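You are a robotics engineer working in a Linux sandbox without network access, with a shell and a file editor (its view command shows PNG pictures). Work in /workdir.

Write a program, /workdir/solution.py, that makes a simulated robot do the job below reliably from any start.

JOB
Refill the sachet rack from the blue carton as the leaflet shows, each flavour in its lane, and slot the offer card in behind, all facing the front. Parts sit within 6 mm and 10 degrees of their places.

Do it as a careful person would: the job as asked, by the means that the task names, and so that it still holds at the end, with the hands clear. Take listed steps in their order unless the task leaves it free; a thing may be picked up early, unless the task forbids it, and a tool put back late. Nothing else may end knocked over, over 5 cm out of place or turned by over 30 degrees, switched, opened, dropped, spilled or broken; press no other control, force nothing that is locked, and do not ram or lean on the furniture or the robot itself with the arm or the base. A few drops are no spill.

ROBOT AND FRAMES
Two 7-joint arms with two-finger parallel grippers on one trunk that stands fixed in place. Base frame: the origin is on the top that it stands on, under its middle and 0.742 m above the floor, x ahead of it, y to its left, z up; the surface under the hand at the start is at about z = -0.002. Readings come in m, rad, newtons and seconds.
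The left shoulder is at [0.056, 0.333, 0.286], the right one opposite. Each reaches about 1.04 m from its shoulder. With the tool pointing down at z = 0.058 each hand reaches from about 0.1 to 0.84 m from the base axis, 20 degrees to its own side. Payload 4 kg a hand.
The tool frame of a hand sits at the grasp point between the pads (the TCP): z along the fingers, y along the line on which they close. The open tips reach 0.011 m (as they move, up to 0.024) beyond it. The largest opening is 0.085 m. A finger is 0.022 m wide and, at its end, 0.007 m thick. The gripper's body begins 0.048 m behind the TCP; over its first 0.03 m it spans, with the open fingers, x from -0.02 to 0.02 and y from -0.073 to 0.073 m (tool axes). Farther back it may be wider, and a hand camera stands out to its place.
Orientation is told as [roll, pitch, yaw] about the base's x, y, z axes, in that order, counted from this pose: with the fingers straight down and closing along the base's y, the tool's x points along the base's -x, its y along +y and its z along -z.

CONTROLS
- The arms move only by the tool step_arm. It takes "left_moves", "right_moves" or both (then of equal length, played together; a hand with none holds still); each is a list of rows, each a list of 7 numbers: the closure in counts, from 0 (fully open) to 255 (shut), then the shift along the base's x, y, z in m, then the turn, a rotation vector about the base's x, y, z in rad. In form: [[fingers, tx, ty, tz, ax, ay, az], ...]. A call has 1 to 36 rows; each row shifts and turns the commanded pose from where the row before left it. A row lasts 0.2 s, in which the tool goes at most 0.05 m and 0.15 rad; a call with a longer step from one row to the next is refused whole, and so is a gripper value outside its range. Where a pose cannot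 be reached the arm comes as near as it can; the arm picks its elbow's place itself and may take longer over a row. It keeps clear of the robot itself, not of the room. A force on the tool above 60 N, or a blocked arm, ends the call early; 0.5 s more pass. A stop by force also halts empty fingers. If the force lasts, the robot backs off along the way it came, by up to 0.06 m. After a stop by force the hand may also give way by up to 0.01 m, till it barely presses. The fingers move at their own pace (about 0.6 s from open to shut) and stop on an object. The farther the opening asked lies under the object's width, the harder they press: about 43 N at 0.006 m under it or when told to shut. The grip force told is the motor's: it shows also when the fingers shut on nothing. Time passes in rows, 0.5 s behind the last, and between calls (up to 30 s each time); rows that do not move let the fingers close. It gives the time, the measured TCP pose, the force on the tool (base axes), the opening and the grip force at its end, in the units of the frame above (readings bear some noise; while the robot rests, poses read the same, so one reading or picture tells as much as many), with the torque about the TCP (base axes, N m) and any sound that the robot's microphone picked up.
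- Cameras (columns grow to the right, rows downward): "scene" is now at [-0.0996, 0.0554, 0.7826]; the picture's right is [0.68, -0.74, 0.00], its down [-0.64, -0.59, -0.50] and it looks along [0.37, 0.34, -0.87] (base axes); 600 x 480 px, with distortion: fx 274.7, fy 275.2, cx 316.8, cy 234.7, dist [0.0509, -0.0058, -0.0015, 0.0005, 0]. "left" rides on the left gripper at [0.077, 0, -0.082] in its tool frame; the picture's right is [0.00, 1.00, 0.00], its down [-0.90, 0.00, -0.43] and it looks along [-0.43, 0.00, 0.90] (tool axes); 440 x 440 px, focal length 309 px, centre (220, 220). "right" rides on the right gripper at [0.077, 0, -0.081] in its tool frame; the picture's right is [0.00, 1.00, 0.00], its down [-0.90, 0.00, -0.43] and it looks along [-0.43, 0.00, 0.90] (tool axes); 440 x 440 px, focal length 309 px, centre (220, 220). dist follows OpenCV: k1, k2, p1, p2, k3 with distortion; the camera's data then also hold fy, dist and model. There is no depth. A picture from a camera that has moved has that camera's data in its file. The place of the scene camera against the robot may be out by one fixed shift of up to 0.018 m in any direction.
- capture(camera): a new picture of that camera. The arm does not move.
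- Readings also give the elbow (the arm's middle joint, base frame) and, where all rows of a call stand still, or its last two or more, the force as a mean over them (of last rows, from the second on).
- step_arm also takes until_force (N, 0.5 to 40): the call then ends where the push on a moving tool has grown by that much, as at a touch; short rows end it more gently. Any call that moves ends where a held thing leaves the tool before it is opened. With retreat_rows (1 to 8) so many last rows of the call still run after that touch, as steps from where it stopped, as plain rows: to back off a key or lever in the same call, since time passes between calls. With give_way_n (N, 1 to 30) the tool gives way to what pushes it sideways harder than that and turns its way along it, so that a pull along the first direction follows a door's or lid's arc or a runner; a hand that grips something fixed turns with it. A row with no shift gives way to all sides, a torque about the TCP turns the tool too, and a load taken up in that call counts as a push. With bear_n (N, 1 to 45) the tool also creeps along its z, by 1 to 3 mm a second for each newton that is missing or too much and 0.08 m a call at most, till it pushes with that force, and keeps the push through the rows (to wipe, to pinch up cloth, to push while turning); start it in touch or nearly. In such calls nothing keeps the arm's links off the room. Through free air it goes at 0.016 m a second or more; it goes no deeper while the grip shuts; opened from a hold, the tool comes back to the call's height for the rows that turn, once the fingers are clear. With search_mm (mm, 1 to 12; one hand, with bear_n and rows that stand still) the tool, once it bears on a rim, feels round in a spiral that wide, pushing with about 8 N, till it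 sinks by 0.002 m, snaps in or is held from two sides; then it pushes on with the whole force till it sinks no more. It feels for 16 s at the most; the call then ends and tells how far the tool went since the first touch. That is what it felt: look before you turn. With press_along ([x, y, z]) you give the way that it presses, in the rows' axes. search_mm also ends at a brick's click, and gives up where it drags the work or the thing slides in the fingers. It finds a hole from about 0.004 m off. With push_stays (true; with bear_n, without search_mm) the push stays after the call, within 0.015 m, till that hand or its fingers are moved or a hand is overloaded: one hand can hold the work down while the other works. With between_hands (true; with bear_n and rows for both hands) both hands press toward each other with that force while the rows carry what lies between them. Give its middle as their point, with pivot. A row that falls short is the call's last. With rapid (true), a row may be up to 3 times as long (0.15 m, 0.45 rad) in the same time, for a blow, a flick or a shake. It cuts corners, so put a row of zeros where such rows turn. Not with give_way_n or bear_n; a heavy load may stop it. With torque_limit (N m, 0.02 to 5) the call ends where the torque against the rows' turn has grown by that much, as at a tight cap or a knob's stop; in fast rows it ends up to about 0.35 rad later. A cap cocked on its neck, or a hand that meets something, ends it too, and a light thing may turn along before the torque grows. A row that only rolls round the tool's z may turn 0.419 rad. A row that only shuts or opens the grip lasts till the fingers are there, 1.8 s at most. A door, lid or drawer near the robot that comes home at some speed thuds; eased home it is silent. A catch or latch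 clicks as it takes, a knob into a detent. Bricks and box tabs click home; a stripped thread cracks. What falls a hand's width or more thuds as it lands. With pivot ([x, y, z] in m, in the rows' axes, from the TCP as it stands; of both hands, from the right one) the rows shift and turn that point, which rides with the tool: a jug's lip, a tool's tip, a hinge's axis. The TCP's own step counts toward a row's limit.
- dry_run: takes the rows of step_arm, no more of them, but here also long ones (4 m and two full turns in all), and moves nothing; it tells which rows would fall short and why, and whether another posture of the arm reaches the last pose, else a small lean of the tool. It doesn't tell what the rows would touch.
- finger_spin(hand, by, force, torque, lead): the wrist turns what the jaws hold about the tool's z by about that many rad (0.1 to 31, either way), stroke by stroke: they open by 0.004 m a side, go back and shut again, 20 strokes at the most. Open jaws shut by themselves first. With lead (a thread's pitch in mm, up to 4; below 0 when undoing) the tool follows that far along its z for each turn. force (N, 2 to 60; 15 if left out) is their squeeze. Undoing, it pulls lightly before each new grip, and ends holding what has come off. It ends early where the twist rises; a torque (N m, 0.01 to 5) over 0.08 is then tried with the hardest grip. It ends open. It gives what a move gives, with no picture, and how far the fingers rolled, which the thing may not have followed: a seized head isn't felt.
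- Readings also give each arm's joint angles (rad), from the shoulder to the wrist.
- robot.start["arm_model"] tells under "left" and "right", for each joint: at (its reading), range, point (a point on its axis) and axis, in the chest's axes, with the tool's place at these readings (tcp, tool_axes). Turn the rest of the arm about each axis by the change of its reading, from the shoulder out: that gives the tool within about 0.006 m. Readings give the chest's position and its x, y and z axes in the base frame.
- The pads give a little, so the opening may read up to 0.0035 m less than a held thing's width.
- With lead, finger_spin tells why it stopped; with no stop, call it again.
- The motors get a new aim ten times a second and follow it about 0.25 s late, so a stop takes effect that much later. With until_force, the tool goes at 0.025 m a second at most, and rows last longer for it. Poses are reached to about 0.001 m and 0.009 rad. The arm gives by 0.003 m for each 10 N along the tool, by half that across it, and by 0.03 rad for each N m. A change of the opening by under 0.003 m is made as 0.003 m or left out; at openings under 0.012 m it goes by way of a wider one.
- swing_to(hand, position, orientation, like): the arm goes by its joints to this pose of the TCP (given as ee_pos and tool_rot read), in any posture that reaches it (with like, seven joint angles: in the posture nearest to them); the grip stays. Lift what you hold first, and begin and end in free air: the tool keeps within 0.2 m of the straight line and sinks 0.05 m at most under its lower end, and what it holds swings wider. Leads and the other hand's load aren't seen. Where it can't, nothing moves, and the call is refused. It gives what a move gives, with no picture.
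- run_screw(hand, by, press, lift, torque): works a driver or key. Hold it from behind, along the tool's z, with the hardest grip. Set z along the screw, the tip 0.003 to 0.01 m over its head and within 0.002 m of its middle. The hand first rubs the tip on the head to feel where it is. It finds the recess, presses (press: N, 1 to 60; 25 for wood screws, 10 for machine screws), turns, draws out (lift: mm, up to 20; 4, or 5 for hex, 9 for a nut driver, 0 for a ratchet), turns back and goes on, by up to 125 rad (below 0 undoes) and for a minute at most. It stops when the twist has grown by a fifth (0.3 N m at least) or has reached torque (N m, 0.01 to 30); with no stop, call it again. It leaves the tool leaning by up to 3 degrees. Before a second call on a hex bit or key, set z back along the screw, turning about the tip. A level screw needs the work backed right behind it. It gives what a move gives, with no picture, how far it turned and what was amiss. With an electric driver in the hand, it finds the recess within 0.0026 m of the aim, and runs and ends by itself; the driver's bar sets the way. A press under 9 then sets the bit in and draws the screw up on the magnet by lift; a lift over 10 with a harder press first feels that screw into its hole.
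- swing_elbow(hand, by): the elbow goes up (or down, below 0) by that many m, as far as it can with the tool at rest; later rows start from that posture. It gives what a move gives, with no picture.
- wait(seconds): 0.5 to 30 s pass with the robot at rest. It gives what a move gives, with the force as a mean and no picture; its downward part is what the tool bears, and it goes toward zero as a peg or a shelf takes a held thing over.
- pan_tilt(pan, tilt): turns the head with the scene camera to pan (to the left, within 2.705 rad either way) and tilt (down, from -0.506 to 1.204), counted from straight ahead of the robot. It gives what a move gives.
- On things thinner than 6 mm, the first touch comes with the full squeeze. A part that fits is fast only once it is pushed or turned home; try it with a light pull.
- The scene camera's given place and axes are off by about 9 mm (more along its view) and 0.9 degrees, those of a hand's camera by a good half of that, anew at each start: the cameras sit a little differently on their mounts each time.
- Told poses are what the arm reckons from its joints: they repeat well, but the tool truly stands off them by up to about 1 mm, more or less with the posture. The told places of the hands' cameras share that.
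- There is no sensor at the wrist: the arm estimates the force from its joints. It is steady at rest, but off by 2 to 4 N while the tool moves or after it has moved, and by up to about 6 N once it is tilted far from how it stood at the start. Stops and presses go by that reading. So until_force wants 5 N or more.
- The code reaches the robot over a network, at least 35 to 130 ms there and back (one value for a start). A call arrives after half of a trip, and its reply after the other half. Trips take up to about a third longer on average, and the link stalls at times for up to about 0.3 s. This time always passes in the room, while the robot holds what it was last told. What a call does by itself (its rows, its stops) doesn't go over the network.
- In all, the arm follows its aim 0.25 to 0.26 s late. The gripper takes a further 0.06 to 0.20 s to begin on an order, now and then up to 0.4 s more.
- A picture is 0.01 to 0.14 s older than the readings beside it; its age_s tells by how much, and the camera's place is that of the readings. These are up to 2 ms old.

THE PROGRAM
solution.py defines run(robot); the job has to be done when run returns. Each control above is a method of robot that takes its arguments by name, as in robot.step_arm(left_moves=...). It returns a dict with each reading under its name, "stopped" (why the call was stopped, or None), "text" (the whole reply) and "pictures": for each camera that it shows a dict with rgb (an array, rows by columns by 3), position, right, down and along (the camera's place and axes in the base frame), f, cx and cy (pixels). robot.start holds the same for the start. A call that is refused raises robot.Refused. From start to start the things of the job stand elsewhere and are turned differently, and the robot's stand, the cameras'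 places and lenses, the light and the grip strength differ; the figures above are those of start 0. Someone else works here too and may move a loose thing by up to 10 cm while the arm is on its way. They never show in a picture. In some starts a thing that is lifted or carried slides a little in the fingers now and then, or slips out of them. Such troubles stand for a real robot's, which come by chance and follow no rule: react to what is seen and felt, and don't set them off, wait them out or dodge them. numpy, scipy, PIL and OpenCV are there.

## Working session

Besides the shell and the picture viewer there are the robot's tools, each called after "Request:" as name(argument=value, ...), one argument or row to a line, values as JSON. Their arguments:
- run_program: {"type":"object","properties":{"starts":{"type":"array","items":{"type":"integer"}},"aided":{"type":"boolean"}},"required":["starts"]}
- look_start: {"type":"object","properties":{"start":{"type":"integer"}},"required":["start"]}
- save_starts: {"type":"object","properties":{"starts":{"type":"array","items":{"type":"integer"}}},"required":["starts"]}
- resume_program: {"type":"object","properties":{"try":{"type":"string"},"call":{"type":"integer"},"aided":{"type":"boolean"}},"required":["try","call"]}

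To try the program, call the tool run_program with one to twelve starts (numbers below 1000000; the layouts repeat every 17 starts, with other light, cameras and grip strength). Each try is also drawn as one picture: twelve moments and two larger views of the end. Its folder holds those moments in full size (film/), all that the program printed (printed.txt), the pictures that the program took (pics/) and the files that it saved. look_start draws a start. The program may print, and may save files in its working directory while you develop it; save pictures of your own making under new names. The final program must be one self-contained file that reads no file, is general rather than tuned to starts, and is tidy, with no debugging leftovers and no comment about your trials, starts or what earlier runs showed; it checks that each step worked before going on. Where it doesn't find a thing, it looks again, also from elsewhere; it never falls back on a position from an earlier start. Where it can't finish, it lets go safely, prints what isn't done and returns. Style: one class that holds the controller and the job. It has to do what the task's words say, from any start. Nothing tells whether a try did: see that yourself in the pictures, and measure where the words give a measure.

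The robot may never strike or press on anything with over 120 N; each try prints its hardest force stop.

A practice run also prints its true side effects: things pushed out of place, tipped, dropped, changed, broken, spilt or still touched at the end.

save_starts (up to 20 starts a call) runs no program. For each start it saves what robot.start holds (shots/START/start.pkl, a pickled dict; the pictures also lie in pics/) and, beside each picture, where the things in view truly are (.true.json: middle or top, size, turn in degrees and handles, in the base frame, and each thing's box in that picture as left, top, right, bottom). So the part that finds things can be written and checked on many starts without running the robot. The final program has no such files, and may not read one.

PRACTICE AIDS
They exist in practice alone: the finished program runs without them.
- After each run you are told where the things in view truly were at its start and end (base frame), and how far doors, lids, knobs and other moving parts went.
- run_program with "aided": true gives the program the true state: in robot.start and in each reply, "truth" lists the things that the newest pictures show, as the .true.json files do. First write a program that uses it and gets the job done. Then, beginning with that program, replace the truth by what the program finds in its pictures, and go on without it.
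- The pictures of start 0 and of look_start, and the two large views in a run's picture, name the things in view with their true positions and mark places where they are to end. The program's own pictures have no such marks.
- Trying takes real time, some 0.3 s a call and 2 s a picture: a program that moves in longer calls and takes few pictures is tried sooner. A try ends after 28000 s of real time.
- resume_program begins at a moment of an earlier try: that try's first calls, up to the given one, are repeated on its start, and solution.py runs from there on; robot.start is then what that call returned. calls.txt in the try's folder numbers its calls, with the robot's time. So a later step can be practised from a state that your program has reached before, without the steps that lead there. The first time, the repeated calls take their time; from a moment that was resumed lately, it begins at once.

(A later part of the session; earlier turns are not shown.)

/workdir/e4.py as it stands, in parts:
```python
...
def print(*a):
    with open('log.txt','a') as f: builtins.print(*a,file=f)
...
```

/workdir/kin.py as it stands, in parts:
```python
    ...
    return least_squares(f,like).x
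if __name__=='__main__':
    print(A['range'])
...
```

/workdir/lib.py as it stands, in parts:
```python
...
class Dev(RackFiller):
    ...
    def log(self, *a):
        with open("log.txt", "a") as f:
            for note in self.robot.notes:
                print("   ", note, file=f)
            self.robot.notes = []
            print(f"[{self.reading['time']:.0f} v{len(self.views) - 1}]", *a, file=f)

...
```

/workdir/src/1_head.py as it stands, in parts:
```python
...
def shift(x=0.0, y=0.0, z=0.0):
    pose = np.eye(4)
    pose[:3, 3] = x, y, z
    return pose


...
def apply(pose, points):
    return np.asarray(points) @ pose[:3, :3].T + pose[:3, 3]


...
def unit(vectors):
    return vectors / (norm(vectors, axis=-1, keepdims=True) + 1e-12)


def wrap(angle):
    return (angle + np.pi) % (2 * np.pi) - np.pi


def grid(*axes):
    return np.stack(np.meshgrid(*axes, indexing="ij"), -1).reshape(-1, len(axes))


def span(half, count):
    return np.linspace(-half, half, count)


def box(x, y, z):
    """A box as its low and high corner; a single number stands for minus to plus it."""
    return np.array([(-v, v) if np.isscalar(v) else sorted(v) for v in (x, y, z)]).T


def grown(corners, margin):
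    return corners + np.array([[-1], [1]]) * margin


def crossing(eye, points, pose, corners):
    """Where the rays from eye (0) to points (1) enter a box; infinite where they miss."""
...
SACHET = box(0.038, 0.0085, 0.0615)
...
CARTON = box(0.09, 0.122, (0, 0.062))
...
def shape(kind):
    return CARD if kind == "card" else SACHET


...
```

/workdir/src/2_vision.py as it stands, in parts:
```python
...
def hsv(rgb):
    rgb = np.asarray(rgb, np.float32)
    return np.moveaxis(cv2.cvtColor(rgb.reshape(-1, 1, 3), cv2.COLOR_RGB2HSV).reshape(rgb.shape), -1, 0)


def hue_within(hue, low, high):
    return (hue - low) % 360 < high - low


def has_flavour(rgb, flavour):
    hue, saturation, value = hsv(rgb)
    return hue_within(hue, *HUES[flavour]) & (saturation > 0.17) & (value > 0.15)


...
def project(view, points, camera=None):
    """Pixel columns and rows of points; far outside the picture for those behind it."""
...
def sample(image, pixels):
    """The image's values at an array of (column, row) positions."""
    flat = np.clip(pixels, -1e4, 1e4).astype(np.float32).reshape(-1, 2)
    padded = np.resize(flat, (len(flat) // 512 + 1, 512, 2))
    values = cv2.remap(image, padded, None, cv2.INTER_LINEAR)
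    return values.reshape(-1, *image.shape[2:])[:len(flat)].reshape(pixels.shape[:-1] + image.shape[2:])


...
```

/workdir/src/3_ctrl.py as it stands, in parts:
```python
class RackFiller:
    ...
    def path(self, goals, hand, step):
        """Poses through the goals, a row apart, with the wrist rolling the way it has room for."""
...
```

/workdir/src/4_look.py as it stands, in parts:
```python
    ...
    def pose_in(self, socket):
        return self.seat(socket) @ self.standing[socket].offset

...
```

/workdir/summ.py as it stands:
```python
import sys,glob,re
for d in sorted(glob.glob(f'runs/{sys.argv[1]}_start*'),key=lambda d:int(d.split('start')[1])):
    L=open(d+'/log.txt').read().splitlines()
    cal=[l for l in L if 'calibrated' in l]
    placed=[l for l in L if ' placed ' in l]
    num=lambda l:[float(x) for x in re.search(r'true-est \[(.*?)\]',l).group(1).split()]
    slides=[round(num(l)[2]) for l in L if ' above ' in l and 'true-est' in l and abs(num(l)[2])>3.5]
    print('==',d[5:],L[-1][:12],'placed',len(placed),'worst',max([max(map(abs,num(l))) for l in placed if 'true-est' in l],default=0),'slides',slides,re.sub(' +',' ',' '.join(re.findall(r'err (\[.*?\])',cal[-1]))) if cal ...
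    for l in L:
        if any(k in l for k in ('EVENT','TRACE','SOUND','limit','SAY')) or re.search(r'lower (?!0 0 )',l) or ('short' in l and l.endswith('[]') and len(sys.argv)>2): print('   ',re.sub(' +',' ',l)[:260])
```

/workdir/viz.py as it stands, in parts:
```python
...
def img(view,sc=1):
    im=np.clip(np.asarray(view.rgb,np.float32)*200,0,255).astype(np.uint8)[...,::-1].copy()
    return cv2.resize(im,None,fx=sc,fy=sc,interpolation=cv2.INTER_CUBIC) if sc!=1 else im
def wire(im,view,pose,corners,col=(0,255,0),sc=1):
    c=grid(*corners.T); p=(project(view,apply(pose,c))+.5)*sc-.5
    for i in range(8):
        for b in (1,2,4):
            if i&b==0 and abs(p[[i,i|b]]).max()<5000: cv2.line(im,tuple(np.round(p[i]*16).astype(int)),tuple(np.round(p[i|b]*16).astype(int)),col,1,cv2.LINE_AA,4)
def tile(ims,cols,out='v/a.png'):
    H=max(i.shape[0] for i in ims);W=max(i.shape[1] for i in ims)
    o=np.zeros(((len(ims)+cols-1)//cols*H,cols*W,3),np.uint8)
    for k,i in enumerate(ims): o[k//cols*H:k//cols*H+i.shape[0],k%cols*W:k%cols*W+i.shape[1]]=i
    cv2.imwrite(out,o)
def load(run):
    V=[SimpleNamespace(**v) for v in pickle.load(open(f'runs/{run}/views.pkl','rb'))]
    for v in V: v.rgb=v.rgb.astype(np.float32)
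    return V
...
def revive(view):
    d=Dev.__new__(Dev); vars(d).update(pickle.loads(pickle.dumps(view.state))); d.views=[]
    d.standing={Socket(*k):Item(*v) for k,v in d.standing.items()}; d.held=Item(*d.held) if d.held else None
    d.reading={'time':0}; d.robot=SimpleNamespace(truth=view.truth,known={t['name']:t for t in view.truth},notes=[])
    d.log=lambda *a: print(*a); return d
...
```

Request:
run_program(
  starts=[26,27,28,35,36,37],
  aided=true,
)

```text
start 26: the program ran to its end; ended at 345 s after 224 calls; force stops 1, the hardest at 60 N; side effects: none; picture: runs/017_start26/film.png
truly, at the start (base frame, m): sachet rack middle [0.267, 0.464, 0.059], turned -133.0 degrees; lime biscuit sachet middle [0.318, 0.721, 0.063], turned -126.0 degrees; sea salt cracker sachet middle [0.401, 0.767, 0.063], turned 54.0 degrees; lime biscuit sachet middle [0.433, 0.743, 0.063], turned -126.0 degrees; corn cracker sachet middle [0.382, 0.674, 0.063], turned 54.0 degrees; sea salt cracker sachet middle [0.415, 0.65, 0.063], turned -126.0 degrees; sea salt cracker sachet middle [0.498, 0.696, 0.063], turned -126.0 degrees; corn cracker sachet middle [0.447, 0.627, 0.063], turned -126.0 degrees; lime biscuit sachet middle [0.53, 0.672, 0.063], turned 54.0 degrees; offer card middle [0.116, 0.233, 0.104], turned -124.0 degrees; sachet rack leaflet middle [0.575, 0.245, 0.13], turned -128.0 degrees; plum cracker sachet middle [0.35, 0.698, 0.063], turned -126.0 degrees; plum cracker sachet middle [0.466, 0.72, 0.063], turned -126.0 degrees; blue refill carton middle [0.424, 0.697, 0.029], turned -126.0 degrees; card holder middle [0.115, 0.234, 0.013], turned -124.0 degrees
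truly, at the end (base frame, m): sachet rack middle [0.267, 0.464, 0.059], turned -133.0 degrees; corn cracker sachet middle [0.257, 0.473, 0.109], turned -133.0 degrees; lime biscuit sachet middle [0.284, 0.566, 0.089], turned -133.0 degrees; sea salt cracker sachet middle [0.233, 0.377, 0.129], turned -133.0 degrees; lime biscuit sachet middle [0.316, 0.536, 0.109], turned -133.0 degrees; corn cracker sachet middle [0.291, 0.442, 0.129], turned -133.0 degrees; sea salt cracker sachet middle [0.418, 0.657, 0.114], turned -127.0 degrees; corn cracker sachet middle [0.438, 0.631, 0.063], turned -127.0 degrees; lime biscuit sachet middle [0.525, 0.413, 0.006], turned 149.0 degrees; offer card middle [0.322, 0.413, 0.168], turned -133.0 degrees; sachet rack leaflet middle [0.575, 0.245, 0.13], turned -128.0 degrees; card holder middle [0.115, 0.234, 0.013], turned -124.0 degrees
Skipping a place: a lime slipped away.
Skipping a place: a sea salt slipped away.
Skipping a place: the arm was held up (stopped in row 3 (left hand): the force on the tool passed its limit at 60 N (the readings are from after the stop); the commanded pose is now the measured one).
Skipping a place: a corn slipped away.
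Not done: the left sachet of the back row.
Not done: the right sachet of the middle row.
Not done: the right sachet of the front row.
Not done: the middle sachet of the front row.

start 27: the program ran to its end; ended at 460 s after 287 calls; force stops 0; side effects: none; picture: runs/017_start27/film.png
truly, at the start (base frame, m): sachet rack middle [0.429, 0.332, 0.06], turned -155.0 degrees; corn cracker sachet middle [0.584, 0.634, 0.064], turned -147.0 degrees; lime biscuit sachet middle [0.512, 0.587, 0.064], turned -147.0 degrees; sea salt cracker sachet middle [0.606, 0.601, 0.064], turned 33.0 degrees; lime biscuit sachet middle [0.628, 0.567, 0.064], turned -147.0 degrees; corn cracker sachet middle [0.556, 0.52, 0.064], turned 33.0 degrees; sea salt cracker sachet middle [0.578, 0.487, 0.064], turned -147.0 degrees; sea salt cracker sachet middle [0.672, 0.5, 0.064], turned -147.0 degrees; corn cracker sachet middle [0.6, 0.453, 0.064], turned -147.0 degrees; lime biscuit sachet middle [0.694, 0.467, 0.064], turned 33.0 degrees; offer card middle [0.123, 0.207, 0.105], turned -142.0 degrees; plum cracker sachet middle [0.534, 0.554, 0.064], turned -147.0 degrees; sachet rack leaflet middle [0.601, 0.112, 0.132], turned -129.0 degrees; blue refill carton middle [0.603, 0.527, 0.03], turned -147.0 degrees; plum cracker sachet middle [0.65, 0.534, 0.064], turned -147.0 degrees; card holder middle [0.122, 0.209, 0.014], turned -142.0 degrees
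truly, at the end (base frame, m): sachet rack middle [0.429, 0.332, 0.06], turned -155.0 degrees; corn cracker sachet middle [0.425, 0.345, 0.11], turned -155.0 degrees; lime biscuit sachet middle [0.483, 0.421, 0.09], turned -155.0 degrees; sea salt cracker sachet middle [0.366, 0.265, 0.131], turned -155.0 degrees; lime biscuit sachet middle [0.723, 0.379, 0.007], turned -88.0 degrees; corn cracker sachet middle [0.601, 0.322, 0.061], turned 69.0 degrees; sea salt cracker sachet middle [0.58, 0.487, 0.064], turned -147.0 degrees; sea salt cracker sachet middle [0.345, 0.304, 0.11], turned -155.0 degrees; corn cracker sachet middle [0.404, 0.383, 0.09], turned -155.0 degrees; lime biscuit sachet middle [0.524, 0.338, 0.13], turned -155.0 degrees; offer card middle [0.46, 0.266, 0.169], turned -155.0 degrees; sachet rack leaflet middle [0.601, 0.111, 0.132], turned -129.0 degrees; plum cracker sachet middle [0.534, 0.554, 0.064], turned -147.0 degrees; plum cracker sachet middle [0.65, 0.534, 0.064], turned -147.0 degrees; blue refill carton middle [0.603, 0.527, 0.03], turned -147.0 degrees
Skipping a place: a corn slipped away.
Skipping a place: a lime slipped away.
Skipping a place: a sea salt slipped away.
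Not done: the middle sachet of the back row.
Not done: the left sachet of the middle row.
Not done: the right sachet of the front row.

start 28: the program ran to its end; ended at 338 s after 229 calls; force stops 0; side effects: none; picture: runs/017_start28/film.png
truly, at the start (base frame, m): sachet rack middle [0.358, 0.355, 0.053], turned -139.0 degrees; corn cracker sachet middle [0.486, 0.667, 0.058], turned -141.0 degrees; lime biscuit sachet middle [0.419, 0.613, 0.058], turned -141.0 degrees; sea salt cracker sachet middle [0.511, 0.636, 0.058], turned 39.0 degrees; lime biscuit sachet middle [0.537, 0.605, 0.058], turned -141.0 degrees; corn cracker sachet middle [0.47, 0.551, 0.058], turned 39.0 degrees; sea salt cracker sachet middle [0.495, 0.52, 0.058], turned -141.0 degrees; sea salt cracker sachet middle [0.587, 0.543, 0.058], turned -141.0 degrees; corn cracker sachet middle [0.52, 0.489, 0.058], turned -141.0 degrees; lime biscuit sachet middle [0.612, 0.512, 0.058], turned 39.0 degrees; offer card middle [0.091, 0.17, 0.098], turned -160.0 degrees; sachet rack leaflet middle [0.466, 0.054, 0.125], turned -128.0 degrees; plum cracker sachet middle [0.445, 0.582, 0.058], turned -141.0 degrees; plum cracker sachet middle [0.562, 0.574, 0.058], turned -141.0 degrees; blue refill carton middle [0.516, 0.562, 0.023], turned -141.0 degrees
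truly, at the end (base frame, m): sachet rack middle [0.358, 0.355, 0.053], turned -139.0 degrees; corn cracker sachet middle [0.498, 0.582, 0.109], turned -83.0 degrees; lime biscuit sachet middle [0.387, 0.455, 0.084], turned -139.0 degrees; sea salt cracker sachet middle [0.314, 0.272, 0.124], turned -139.0 degrees; corn cracker sachet middle [0.381, 0.329, 0.124], turned -139.0 degrees; sea salt cracker sachet middle [0.496, 0.519, 0.058], turned -141.0 degrees; sea salt cracker sachet middle [0.587, 0.543, 0.058], turned -141.0 degrees; corn cracker sachet middle [0.32, 0.397, 0.084], turned -139.0 degrees; lime biscuit sachet middle [0.591, 0.5, 0.11], turned 11.0 degrees; offer card middle [0.408, 0.297, 0.162], turned -139.0 degrees; sachet rack leaflet middle [0.466, 0.054, 0.125], turned -128.0 degrees; plum cracker sachet middle [0.443, 0.58, 0.058], turned -139.0 degrees; plum cracker sachet middle [0.562, 0.574, 0.058], turned -141.0 degrees; blue refill carton middle [0.516, 0.562, 0.023], turned -141.0 degrees
Skipping a place: a lime slipped away.
Skipping a place: a sea salt slipped away.
Skipping a place: a corn slipped away.
Skipping a place: a lime slipped away.
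Skipping a place: a sea salt slipped away.
Not done: the left sachet of the back row.
Not done: the right sachet of the middle row.
Not done: the middle sachet of the middle row.
Not done: the left sachet of the middle row.
Not done: the right sachet of the front row.

start 35: the program ran to its end; ended at 338 s after 224 calls; force stops 0; side effects: none; picture: runs/017_start35/film.png
truly, at the start (base frame, m): sachet rack middle [0.296, 0.449, 0.057], turned -138.0 degrees; corn cracker sachet middle [0.415, 0.739, 0.061], turned -132.0 degrees; lime biscuit sachet middle [0.357, 0.675, 0.061], turned -132.0 degrees; sea salt cracker sachet middle [0.444, 0.712, 0.061], turned 48.0 degrees; lime biscuit sachet middle [0.474, 0.685, 0.061], turned -132.0 degrees; corn cracker sachet middle [0.416, 0.621, 0.061], turned 48.0 degrees; sea salt cracker sachet middle [0.446, 0.595, 0.061], turned -132.0 degrees; sea salt cracker sachet middle [0.533, 0.632, 0.061], turned -132.0 degrees; corn cracker sachet middle [0.476, 0.568, 0.061], turned -132.0 degrees; lime biscuit sachet middle [0.563, 0.605, 0.061], turned 48.0 degrees; offer card middle [0.117, 0.194, 0.102], turned -123.0 degrees; plum cracker sachet middle [0.387, 0.648, 0.061], turned -132.0 degrees; plum cracker sachet middle [0.504, 0.659, 0.061], turned -132.0 degrees; blue refill carton middle [0.46, 0.64, 0.027], turned -132.0 degrees; sachet rack leaflet middle [0.611, 0.242, 0.128], turned -111.0 degrees; card holder middle [0.115, 0.195, 0.011], turned -123.0 degrees
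truly, at the end (base frame, m): sachet rack middle [0.296, 0.449, 0.057], turned -138.0 degrees; corn cracker sachet middle [0.415, 0.74, 0.061], turned -132.0 degrees; lime biscuit sachet middle [0.321, 0.549, 0.087], turned -138.0 degrees; sea salt cracker sachet middle [0.253, 0.367, 0.127], turned -138.0 degrees; lime biscuit sachet middle [0.352, 0.516, 0.107], turned -138.0 degrees; corn cracker sachet middle [0.32, 0.424, 0.127], turned -138.0 degrees; sea salt cracker sachet middle [0.447, 0.596, 0.061], turned -132.0 degrees; sea salt cracker sachet middle [0.222, 0.399, 0.107], turned -138.0 degrees; corn cracker sachet middle [0.257, 0.492, 0.087], turned -139.0 degrees; lime biscuit sachet middle [0.562, 0.605, 0.061], turned 48.0 degrees; offer card middle [0.347, 0.392, 0.166], turned -138.0 degrees; plum cracker sachet middle [0.387, 0.648, 0.061], turned -132.0 degrees; sachet rack leaflet middle [0.611, 0.242, 0.128], turned -111.0 degrees; plum cracker sachet middle [0.504, 0.659, 0.061], turned -132.0 degrees; blue refill carton middle [0.46, 0.64, 0.027], turned -132.0 degrees
Skipping a place: a lime slipped away.
Skipping a place: a corn slipped away.
Skipping a place: a sea salt slipped away.
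Not done: the left sachet of the back row.
Not done: the middle sachet of the middle row.
Not done: the right sachet of the front row.

start 36: the program ran to its end; ended at 350 s after 238 calls; force stops 0; side effects: none; picture: runs/017_start36/film.png
truly, at the start (base frame, m): sachet rack middle [0.349, 0.399, 0.057], turned -125.0 degrees; corn cracker sachet middle [0.403, 0.746, 0.061], turned -126.0 degrees; lime biscuit sachet middle [0.352, 0.677, 0.061], turned -126.0 degrees; sea salt cracker sachet middle [0.435, 0.723, 0.061], turned 54.0 degrees; lime biscuit sachet middle [0.467, 0.699, 0.061], turned -126.0 degrees; corn cracker sachet middle [0.416, 0.63, 0.061], turned 54.0 degrees; sea salt cracker sachet middle [0.449, 0.606, 0.061], turned -126.0 degrees; sea salt cracker sachet middle [0.532, 0.651, 0.061], turned -126.0 degrees; corn cracker sachet middle [0.481, 0.582, 0.061], turned -126.0 degrees; lime biscuit sachet middle [0.564, 0.628, 0.061], turned 54.0 degrees; offer card middle [0.183, 0.166, 0.102], turned -110.0 degrees; plum cracker sachet middle [0.384, 0.653, 0.061], turned -126.0 degrees; sachet rack leaflet middle [0.58, 0.178, 0.128], turned -120.0 degrees; blue refill carton middle [0.458, 0.652, 0.027], turned -126.0 degrees; plum cracker sachet middle [0.5, 0.675, 0.061], turned -126.0 degrees; card holder middle [0.181, 0.166, 0.011], turned -110.0 degrees
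truly, at the end (base frame, m): sachet rack middle [0.349, 0.399, 0.057], turned -125.0 degrees; corn cracker sachet middle [0.34, 0.406, 0.107], turned -125.0 degrees; lime biscuit sachet middle [0.352, 0.504, 0.087], turned -125.0 degrees; sea salt cracker sachet middle [0.327, 0.309, 0.127], turned -125.0 degrees; lime biscuit sachet middle [0.388, 0.478, 0.107], turned -125.0 degrees; corn cracker sachet middle [0.416, 0.628, 0.061], turned 54.0 degrees; sea salt cracker sachet middle [0.449, 0.606, 0.061], turned -126.0 degrees; sea salt cracker sachet middle [0.491, 0.63, 0.09], turned -131.0 degrees; corn cracker sachet middle [0.48, 0.583, 0.061], turned -126.0 degrees; lime biscuit sachet middle [0.501, 0.58, 0.092], turned 131.0 degrees; offer card middle [0.411, 0.355, 0.166], turned -125.0 degrees; sachet rack leaflet middle [0.58, 0.178, 0.128], turned -120.0 degrees; plum cracker sachet middle [0.5, 0.675, 0.061], turned -126.0 degrees
Skipping a place: a corn slipped away.
Skipping a place: a lime slipped away.
Skipping a place: a sea salt slipped away.
Skipping a place: a sea salt slipped away.
Skipping a place: a corn slipped away.
Not done: the middle sachet of the back row.
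Not done: the left sachet of the back row.
Not done: the right sachet of the middle row.
Not done: the right sachet of the front row.
Not done: the middle sachet of the front row.

start 37: the program ran to its end; ended at 358 s after 225 calls; force stops 0; side effects: none; picture: runs/017_start37/film.png
truly, at the start (base frame, m): sachet rack middle [0.437, 0.376, 0.055], turned -138.0 degrees; corn cracker sachet middle [0.642, 0.647, 0.06], turned -148.0 degrees; lime biscuit sachet middle [0.569, 0.601, 0.06], turned -148.0 degrees; sea salt cracker sachet middle [0.663, 0.613, 0.06], turned 32.0 degrees; lime biscuit sachet middle [0.684, 0.58, 0.06], turned -148.0 degrees; corn cracker sachet middle [0.612, 0.534, 0.06], turned 32.0 degrees; sea salt cracker sachet middle [0.633, 0.5, 0.06], turned -148.0 degrees; sea salt cracker sachet middle [0.727, 0.512, 0.06], turned -148.0 degrees; corn cracker sachet middle [0.655, 0.466, 0.06], turned -148.0 degrees; lime biscuit sachet middle [0.749, 0.478, 0.06], turned 32.0 degrees; offer card middle [0.188, 0.182, 0.1], turned -168.0 degrees; sachet rack leaflet middle [0.521, 0.016, 0.127], turned -128.0 degrees; plum cracker sachet middle [0.59, 0.567, 0.06], turned -148.0 degrees; card holder middle [0.187, 0.184, 0.009], turned -168.0 degrees; blue refill carton middle [0.659, 0.54, 0.025], turned -148.0 degrees; plum cracker sachet middle [0.706, 0.546, 0.06], turned -148.0 degrees
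truly, at the end (base frame, m): sachet rack middle [0.437, 0.376, 0.055], turned -138.0 degrees; corn cracker sachet middle [0.594, 0.537, 0.082], turned 89.0 degrees; lime biscuit sachet middle [0.464, 0.477, 0.086], turned -138.0 degrees; sea salt cracker sachet middle [0.394, 0.294, 0.126], turned -138.0 degrees; lime biscuit sachet middle [0.685, 0.58, 0.06], turned -148.0 degrees; corn cracker sachet middle [0.461, 0.352, 0.126], turned -138.0 degrees; sea salt cracker sachet middle [0.467, 0.565, 0.03], turned -106.0 degrees; sea salt cracker sachet middle [0.364, 0.327, 0.106], turned -138.0 degrees; corn cracker sachet middle [0.397, 0.419, 0.086], turned -138.0 degrees; lime biscuit sachet middle [0.525, 0.409, 0.126], turned -138.0 degrees; offer card middle [0.486, 0.32, 0.164], turned -138.0 degrees; plum cracker sachet middle [0.591, 0.568, 0.06], turned -146.0 degrees; sachet rack leaflet middle [0.521, 0.016, 0.127], turned -128.0 degrees; blue refill carton middle [0.659, 0.54, 0.025], turned -148.0 degrees; plum cracker sachet middle [0.706, 0.546, 0.06], turned -148.0 degrees
Skipping a place: a corn slipped away.
Skipping a place: a lime slipped away.
Skipping a place: a sea salt slipped away.
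Not done: the middle sachet of the middle row.
Not done: the left sachet of the middle row.
Not done: the right sachet of the front row.
```

```bash
cd /workdir && python3 summ.py 017 s | grep -v -E "SOUND|SAY|EVENT lost" | cut -c1-170
```

```text
== 017_start26 [344 v66] EN placed 5 worst 2.5 slides [] [ 0.6 1.1 -0.9] [-0.3 0.6 -0.9] cal 1
    [147 v26] EVENT strays lime [('lime', array([-0.14 , 0.222, 0.009]), 90)]
    [175 v33] EVENT strays sea salt []
    [235 v41] EVENT no pinch 0.0292 0.0 
     EVENT moved blue refill carton [0.423, 0.697, 0.029] -126.0 -> [0.416, 0.702, 0.029] -127.0
    [252 v47] EVENT strays corn []
    [254 v48] EVENT track carton 0.35 0.2 [1.5 2.9 0. ] err [ 0.4 13. -0.9] yaw 0.65
== 017_start27 [460 v83] EN placed 6 worst 1.4 slides [-6, -4] [-0.3 0.8 -1.5] [-1.3 0.1 -1.5] cal 1
    [110 v22] EVENT strays corn [('corn', array([-0.151, 0.082, 0.063]), 135)]
    [184 v30] EVENT track rack 0.55 0.29 [ 0.4 -0. 0. ] err [ 0. 0.8 -1.5] yaw 0.39
    [224 v37] EVENT track rack 0.52 0.25 [0.1 0.1 0. ] err [-0.6 0.8 -1.5] yaw 0.37
    [264 v44] EVENT track rack 0.54 0.29 [0.3 0.2 0. ] err [-0.3 0.8 -1.5] yaw 0.38
    [342 v60] EVENT strays lime []
    [367 v67] EVENT strays sea salt []
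== 017_start28 [338 v69] EN placed 4 worst 1.1 slides [] [ 0.5 0.3 -0.4] [-0.3 -0.5 -0.4] cal 1
    [138 v25] EVENT strays lime []
    [143 v26] EVENT no pinch 0.0289 0.1 
    [157 v32] EVENT strays sea salt []
    [186 v39] EVENT strays corn [('corn', array([-0.252, -0.078, 0.117]), 17)]
    [193 v40] EVENT no pinch 0.0293 0.2 
    [211 v46] EVENT strays lime []
    [236 v53] EVENT strays sea salt []
== 017_start35 [337 v61] EN placed 6 worst 1.6 slides [] [ 0.3 0.3 -1.6] [-0.8 -0.1 -1.6] cal 1
    [143 v25] EVENT strays lime []
    [192 v35] EVENT strays corn []
    [240 v45] EVENT strays sea salt []
== 017_start36 [350 v71] EN placed 4 worst 1.0 slides [] [ 0.1 0.2 -1.2] [-0.4 -0.1 -1.2] cal 1
    [110 v22] EVENT strays corn []
    [148 v30] EVENT strays lime [('lime', array([-0.237, 0.032, 0.098]), 93)]
    [180 v38] EVENT strays sea salt [('sea ', array([-0.271, -0.018, 0.095]), 90)]
    [239 v45] EVENT no pinch 0.0287 0.1 
    [258 v51] EVENT strays sea salt [('sea ', array([-0.271, -0.018, 0.095]), 90)]
    [263 v52] EVENT no pinch 0.0287 0.0 
    [282 v58] EVENT strays corn []
== 017_start37 [358 v64] EN placed 6 worst 2.0 slides [] [ 0.2 -0.6 -0.6] [-0.2 -0.5 -0.6] cal 1
    [205 v33] EVENT strays corn [('corn', array([-0.225, -0.014, 0.089]), 110)]
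    [231 v40] EVENT strays lime []
    [262 v48] EVENT strays sea salt [('sea ', array([-0.149, -0.12 , 0.037]), 114)]
```

```bash
cd /workdir && cat > mkdata.py <<'E'
from viz import *
import glob,sys
D=[]
for run in sorted(glob.glob('runs/01[5-7]_*')):
    L=open(run+'/log.txt').read().splitlines(); V=None; lost=False; seen=[]
    for l in L:
        if 'EVENT lost' in l: lost=True
        if 'EVENT strays' in l and lost:
            lost=False
            V=V or load(run[5:]); i=int(l.split(' v')[1].split(']')[0]); kind=l.split('strays ')[1].split(' [')[0]
            if kind=='card': continue
            vs=V[i-(4 if '015' in run else 5):i+1]; d=revive(V[i]); P=[d.pose_in(s)[:3,3] for s in d.standing]
            T=[t for v in vs for t in v.truth if t['name'].startswith(kind) and min(norm(p-t['centre']) for p in P)>.012]
            t=T[-1] if T else None
            print(len(D),run[5:],i,kind,t and (np.round(apply(inv(d.things['rack']),t['centre']),3),t['tilt']),len(T))
            D.append(dict(run=run,kind=kind,views=[dict(vars(v),rgb=v.rgb.astype(np.float16)) for v in vs],t=t))
pickle.dump(D,open('strays.pkl','wb'))
E
python3 mkdata.py; cat > sd.py <<'E'
from viz import *
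def data():
    D=pickle.load(open('strays.pkl','rb'))
    for e in D:
        e['views']=[SimpleNamespace(**dict(v,rgb=v['rgb'].astype(np.float32))) for v in e['views']]
    return [SimpleNamespace(**e) for e in D]
def crop(im,view,c,r=70,sc=1):
    p=np.round(project(view,c)*sc).astype(int); r=int(r*sc)
    return cv2.getRectSubPix(im,(2*r,2*r),(float(np.clip(p[0],0,im.shape[1])),float(np.clip(p[1],0,im.shape[0]))))
E
python3 - <<'E'
import os; os.chdir('/workdir')
import sys; sys.path.insert(0,'.')
from sd import *
ims=[]
for n,e in enumerate(data()):
    if not e.t: continue
    for k in (1,4):
        v=e.views[k]; im=crop(img(v),v,e.t['centre'],80); cv2.putText(im,str(n),(3,14),0,.5,(0,255,255)); ims.append(im)
tile(ims,10)
E
```

```text
0 015_start30 24 lime (array([-0.317,  0.087,  0.088]), 52) 5
1 016_start25 22 corn (array([-0.185, -0.139,  0.107]), 25) 6
2 016_start25 44 lime (array([-0.169, -0.056,  0.106]), 74) 6
3 016_start31 28 sea salt (array([-0.146, -0.013,  0.138]), 68) 6
4 016_start31 45 corn (array([-0.101, -0.058,  0.111]), 58) 6
5 016_start31 53 lime (array([-0.009, -0.153,  0.01 ]), 90) 6
6 017_start26 26 lime (array([-0.14 ,  0.222,  0.009]), 90) 6
7 017_start26 33 sea salt (array([-0.248, -0.003,  0.118]), 0) 6
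8 017_start27 22 corn (array([-0.151,  0.082,  0.063]), 135) 6
9 017_start27 60 lime (array([-0.192, -0.015,  0.122]), 6) 6
10 017_start27 67 sea salt (array([-0.202, -0.076,  0.066]), 0) 6
11 017_start28 25 lime (array([-0.272,  0.042,  0.118]), 0) 6
12 017_start28 39 corn (array([-0.252, -0.078,  0.117]), 17) 6
13 017_start28 53 sea salt (array([-0.297,  0.007,  0.066]), 0) 12
14 017_start35 25 lime (array([-0.303,  0.061,  0.067]), 0) 6
15 017_start35 35 corn (array([-0.283, -0.138,  0.067]), 0) 6
16 017_start35 45 sea salt (array([-0.211, -0.009,  0.067]), 0) 6
17 017_start36 22 corn (array([-0.226, -0.078,  0.066]), 0) 6
18 017_start36 30 lime (array([-0.237,  0.032,  0.098]), 93) 6
19 017_start36 38 sea salt (array([-0.271, -0.018,  0.095]), 90) 6
20 017_start37 33 corn (array([-0.225, -0.014,  0.089]), 110) 6
21 017_start37 40 lime (array([-0.321,  0.015,  0.067]), 0) 6
22 017_start37 48 sea salt (array([-0.149, -0.12 ,  0.037]), 114) 6
```

View /workdir/v/a.png

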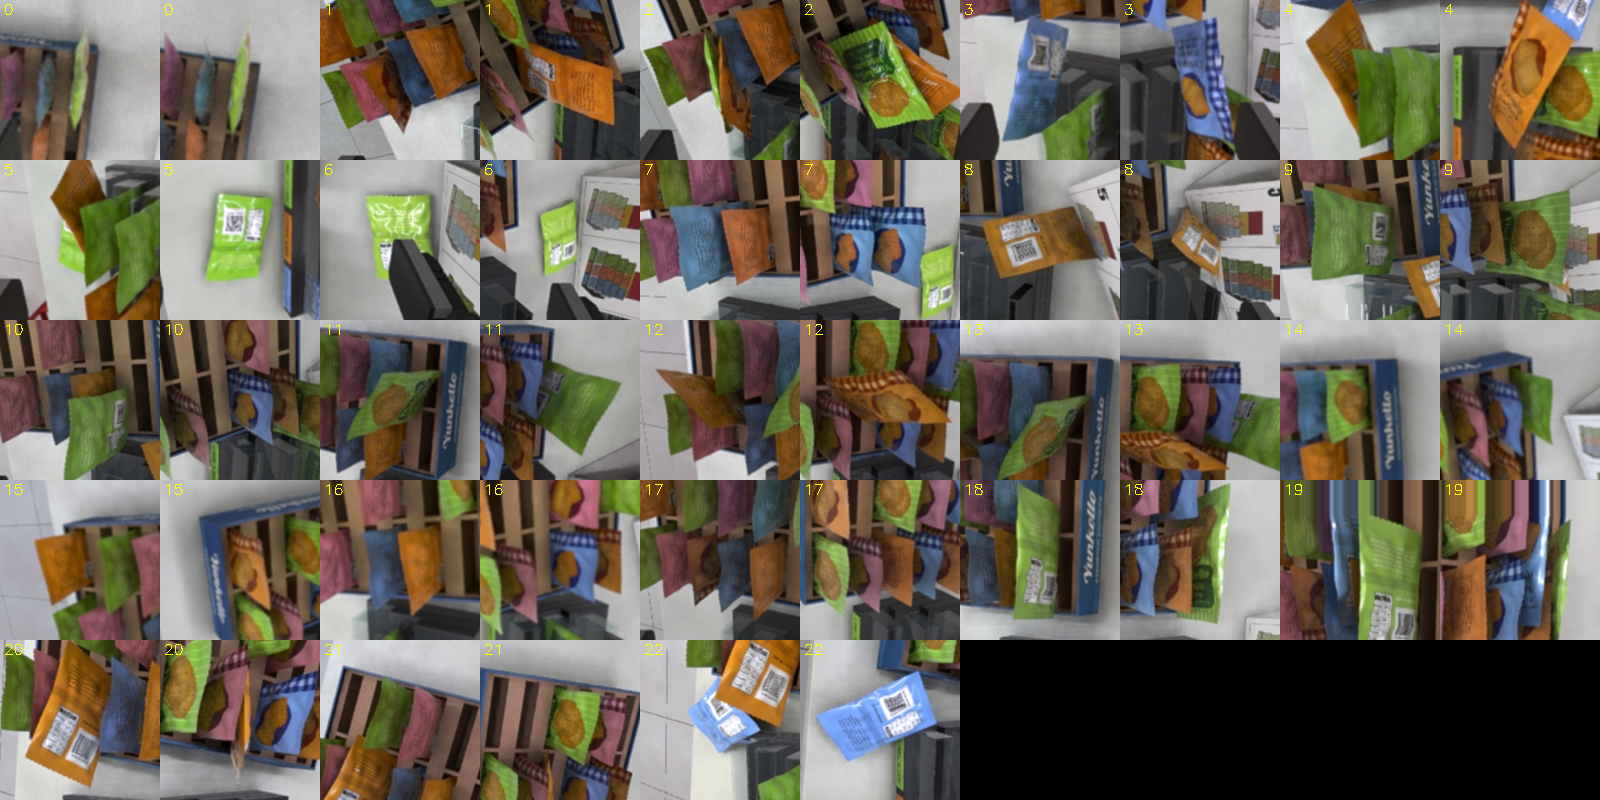

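```bash
cd /workdir && cat > loc.py <<'E'
from sd import *
def flavour_mask(rgb, flavour):
    hue, saturation, value = hsv(rgb)
    mask = has_flavour(rgb, flavour)
    if flavour == "corn": mask &= (saturation > 0.6) & (value > 0.28)
    if flavour == "sea salt": mask &= saturation * value > 0.1
    mask = cv2.morphologyEx(mask.astype(np.uint8), cv2.MORPH_CLOSE, np.ones((5, 5)))
    holes = [c for c in cv2.findContours(mask, cv2.RETR_LIST, cv2.CHAIN_APPROX_NONE)[0] if cv2.contourArea(c) < 3000]
    for c in holes: cv2.fillPoly(mask, [c], 1)
    return mask > 0
if __name__=='__main__':
    D=data(); ims=[]
    for n in (1,3,4,7,8,12,15,17,19,20,22,2):
        e=D[n]
        for k in (1,4):
            v=e.views[k]; im=img(v); m=flavour_mask(v.rgb,e.kind); im[~m]=im[~m]//3; im=crop(im,v,e.t['centre'],110); cv2.putText(im,str(n),(3,14),0,.5,(0,255,255)); ims.append(im)
    tile(ims,8)
E
python3 loc.py
```

```text
(no output)
```

View /workdir/v/a.png

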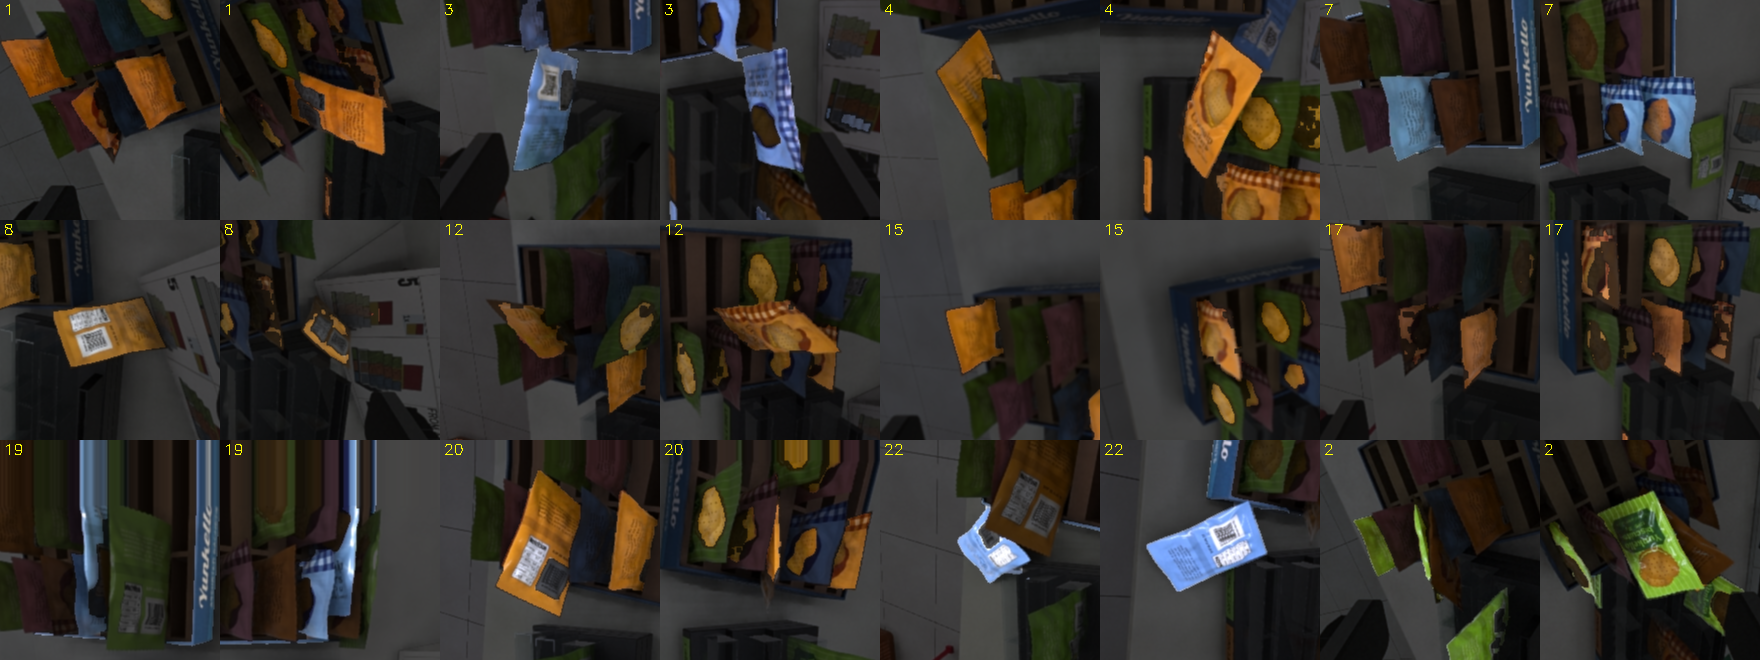

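```bash
cd /workdir && cat > loc.py <<'E'
from sd import *
import time
def sachet_evidence(view, flavour, solids, lookalikes):
    """Per pixel: how much its colour speaks for an unknown sachet, and how far off the known things are."""
    hue, saturation, value = hsv(view.rgb)
    baked = hue_within(hue, 8, 58) & (saturation > 0.6) & (value > 0.2)
    own = has_flavour(view.rgb, flavour) & (baked if flavour == "corn" else saturation * value > 0.08)
    enclosed = cv2.morphologyEx(own.astype(np.uint8), cv2.MORPH_CLOSE, cv2.getStructuringElement(cv2.MORPH_ELLIPSE, (25, 25))) > 0
    rows, columns = own.shape
    rays = np.c_[(grid(np.arange(0.5, rows, 2), np.arange(0.5, columns, 2))[:, ::-1] - view.centre) / view.focal,
                 np.ones(own.size // 4)]
    def distance(boxes):
        nearest = np.min([crossing(view.camera[:3, 3], apply(view.camera, unit(rays)), *solid) for solid in boxes], axis=0)
        return np.kron(np.minimum(nearest, 9).reshape(rows // 2, -1), np.ones((2, 2)))
    depth = distance(solids + view.hand)
    explained = distance(lookalikes) < np.minimum(depth + 0.01, 9)
    vote = np.select([own & ~explained, own, enclosed, baked], [1, 0, ENC, BAK], -1)
    return np.dstack([vote, depth]).astype(np.float32)
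ENC,BAK=-.15,-.4
def votes(view, evidence, points):
    vote, depth = np.moveaxis(sample(evidence, project(view, points)), -1, 0)
    return vote * (norm(points - view.camera[:3, 3], axis=-1) < depth)
def fit_stray(views, evidence, seeds, counter):
    rng = np.random.default_rng(0)
    face = grid(span(0.9, 10), [0], span(0.9375, 16)) * SACHET[1]
    def scores(places, turns):
        points = face @ turns.transpose(0, 2, 1) + places[:, None]
        total = -20 * np.maximum(counter + 0.003 - points[..., 2].min(1), 0)
        for view, seen in zip(views, evidence):
            facing = abs((unit(view.camera[:3, 3] - places) * turns[..., 1]).sum(1))
            total += (facing + 0.15) * votes(view, seen, points).mean(1) / len(views)
        return total
    places, turns = rng.choice(seeds, 5000), Rotation.random(5000, rng).as_matrix()
    for spread in np.geomspace(1, 0.04, 16):
        best = np.argsort(-scores(places, turns))[:int(8 + 90 * spread)]
        parents = np.resize(best, 1200)
        noise = rng.normal(size=(1200, 6)) * spread * (np.arange(1200) >= len(best))[:, None]
        places = places[parents] + 0.01 * noise[:, :3]
        turns = turns[parents] @ Rotation.from_rotvec(noise[:, 3:] * (0.2, 0.4, 0.3)).as_matrix()
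    final = scores(places, turns)
    pose = shift(*places[final.argmax()])
    pose[:3, :3] = turns[final.argmax()]
    return pose, final.max()
def find(d,views,kind):
    solids=[(p,c*(1,0.6,1) if c is SACHET else c) for p,c in d.solids()]
    alike=[(d.pose_in(s),grown(SACHET,0.003)) for s,i in d.standing.items() if kind in (i.kind,'corn')]
    alike+=[(d.things['rack'],box(0.135,(-0.086,-0.083),(0,0.032)))]
    if kind!='lime': alike+=[(d.things['carton'],grown(CARTON,0.002))] if kind=='sea salt' and CART else []
    ev=[sachet_evidence(v,kind,solids,alike) for v in views]
    cells=apply(d.things['rack'],grid(np.arange(-.55,.3,.01),np.arange(-.35,.35,.01),np.arange(.008,.22,.01)))
    tot=sum(votes(v,e,cells) for v,e in zip(views,ev))
    seeds=cells[np.argsort(-tot)[:300]]
    return (*fit_stray(views,ev,seeds,d.counter),ev)
CART=False
def err(p,t):
    tilt=np.degrees(np.arccos(abs(p[2,2]))); tt=min(t['tilt'],180-t['tilt'])
    return f"{np.round(apply(inv(p),t['centre'])*1e3,1)} tilt {tilt-tt:.1f} yaw {np.degrees(wrap(2*(np.arctan2(p[1,0],p[0,0])-np.radians(t['yaw'])))/2):.1f}"
def one(n):
    e=D[n]; d=revive(e.views[-1]); t=time.time(); p,s,ev=find(d,e.views,e.kind)
    print(n,e.kind,round(s,2),err(p,e.t),e.t['tilt'],round(time.time()-t,1),flush=True); return p
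if __name__=='__main__':
    from multiprocessing import Pool
    D=data(); P=Pool(4).map(one,range(len(D)),1); pickle.dump(P,open('P.pkl','wb')); ims=[]
    for n,(e,p) in enumerate(zip(D,P)):
        for k in (1,4):
            v=e.views[k]; im=img(v); wire(im,v,p,SACHET*(1,0,1),(255,0,255)); im=crop(im,v,e.t['centre'],80); cv2.putText(im,str(n),(3,14),0,.5,(0,255,255)); ims.append(im)
    tile(ims,10)
E
nproc; OMP_NUM_THREADS=1 python3 loc.py | sort -n | sed 's/  */ /g'
```

```text
2
0 lime 0.23 [-4.6 0.2 2.7] tilt 2.4 yaw -2.3 52 8.6
1 corn 0.07 [ 2.4 4. -0.6] tilt 6.2 yaw -0.7 25 12.0
2 lime 0.3 [1.5 1.6 1.1] tilt 1.4 yaw -4.9 74 11.8
3 sea salt 0.37 [-3.3 -0.5 -1.9] tilt 0.2 yaw -2.7 68 11.8
4 corn 0.22 [-1.8 -0.4 -1.3] tilt -0.5 yaw 1.3 58 11.8
5 lime 0.63 [-0.3 -3.4 3.5] tilt -4.3 yaw 1.0 90 10.0
6 lime 0.52 [-0.5 1.2 3.9] tilt -2.2 yaw -0.3 90 9.2
7 sea salt 0.13 [-0.5 -0.2 -1.5] tilt 0.7 yaw -1.7 0 12.9
8 corn 0.17 [-0.1 0. 2.7] tilt -1.2 yaw 1.4 135 12.9
9 lime 0.32 [ 0. 0.1 -1.4] tilt 0.7 yaw -1.6 6 7.0
10 sea salt 0.12 [2.2 6.6 0.3] tilt 8.3 yaw -1.1 0 12.3
11 lime 0.36 [0.4 2.1 0.9] tilt 2.7 yaw -0.3 0 11.9
12 corn 0.1 [-0.8 -2.7 5.1] tilt 1.2 yaw -2.7 17 9.5
13 sea salt 0.02 [ 282.4 -281.5 -370.8] tilt 55.3 yaw -53.3 0 8.1
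14 lime 0.19 [-2.7 -3.7 -1.7] tilt 3.5 yaw -2.3 0 10.9
15 corn 0.24 [ 0.7 4.6 -0.7] tilt 7.1 yaw 2.4 0 8.4
16 sea salt 0.18 [ 2.4 -6.5 0.8] tilt 8.4 yaw -1.5 0 9.2
17 corn 0.0 [-190. -257.3 301. ] tilt 58.3 yaw -34.9 0 13.0
18 lime 0.33 [-3.5 0.2 -0.7] tilt 0.7 yaw 45.9 93 10.7
19 sea salt 0.03 [-91.8 210.7 352.6] tilt -21.8 yaw 80.3 90 6.0
20 corn 0.1 [-28.3 1.4 31.7] tilt -34.8 yaw -53.2 110 10.9
21 lime 0.19 [ 1. -0. -2.5] tilt 2.1 yaw -2.5 0 7.9
22 sea salt 0.65 [ 0. -0.2 -2.7] tilt 1.5 yaw -1.8 114 6.2
```

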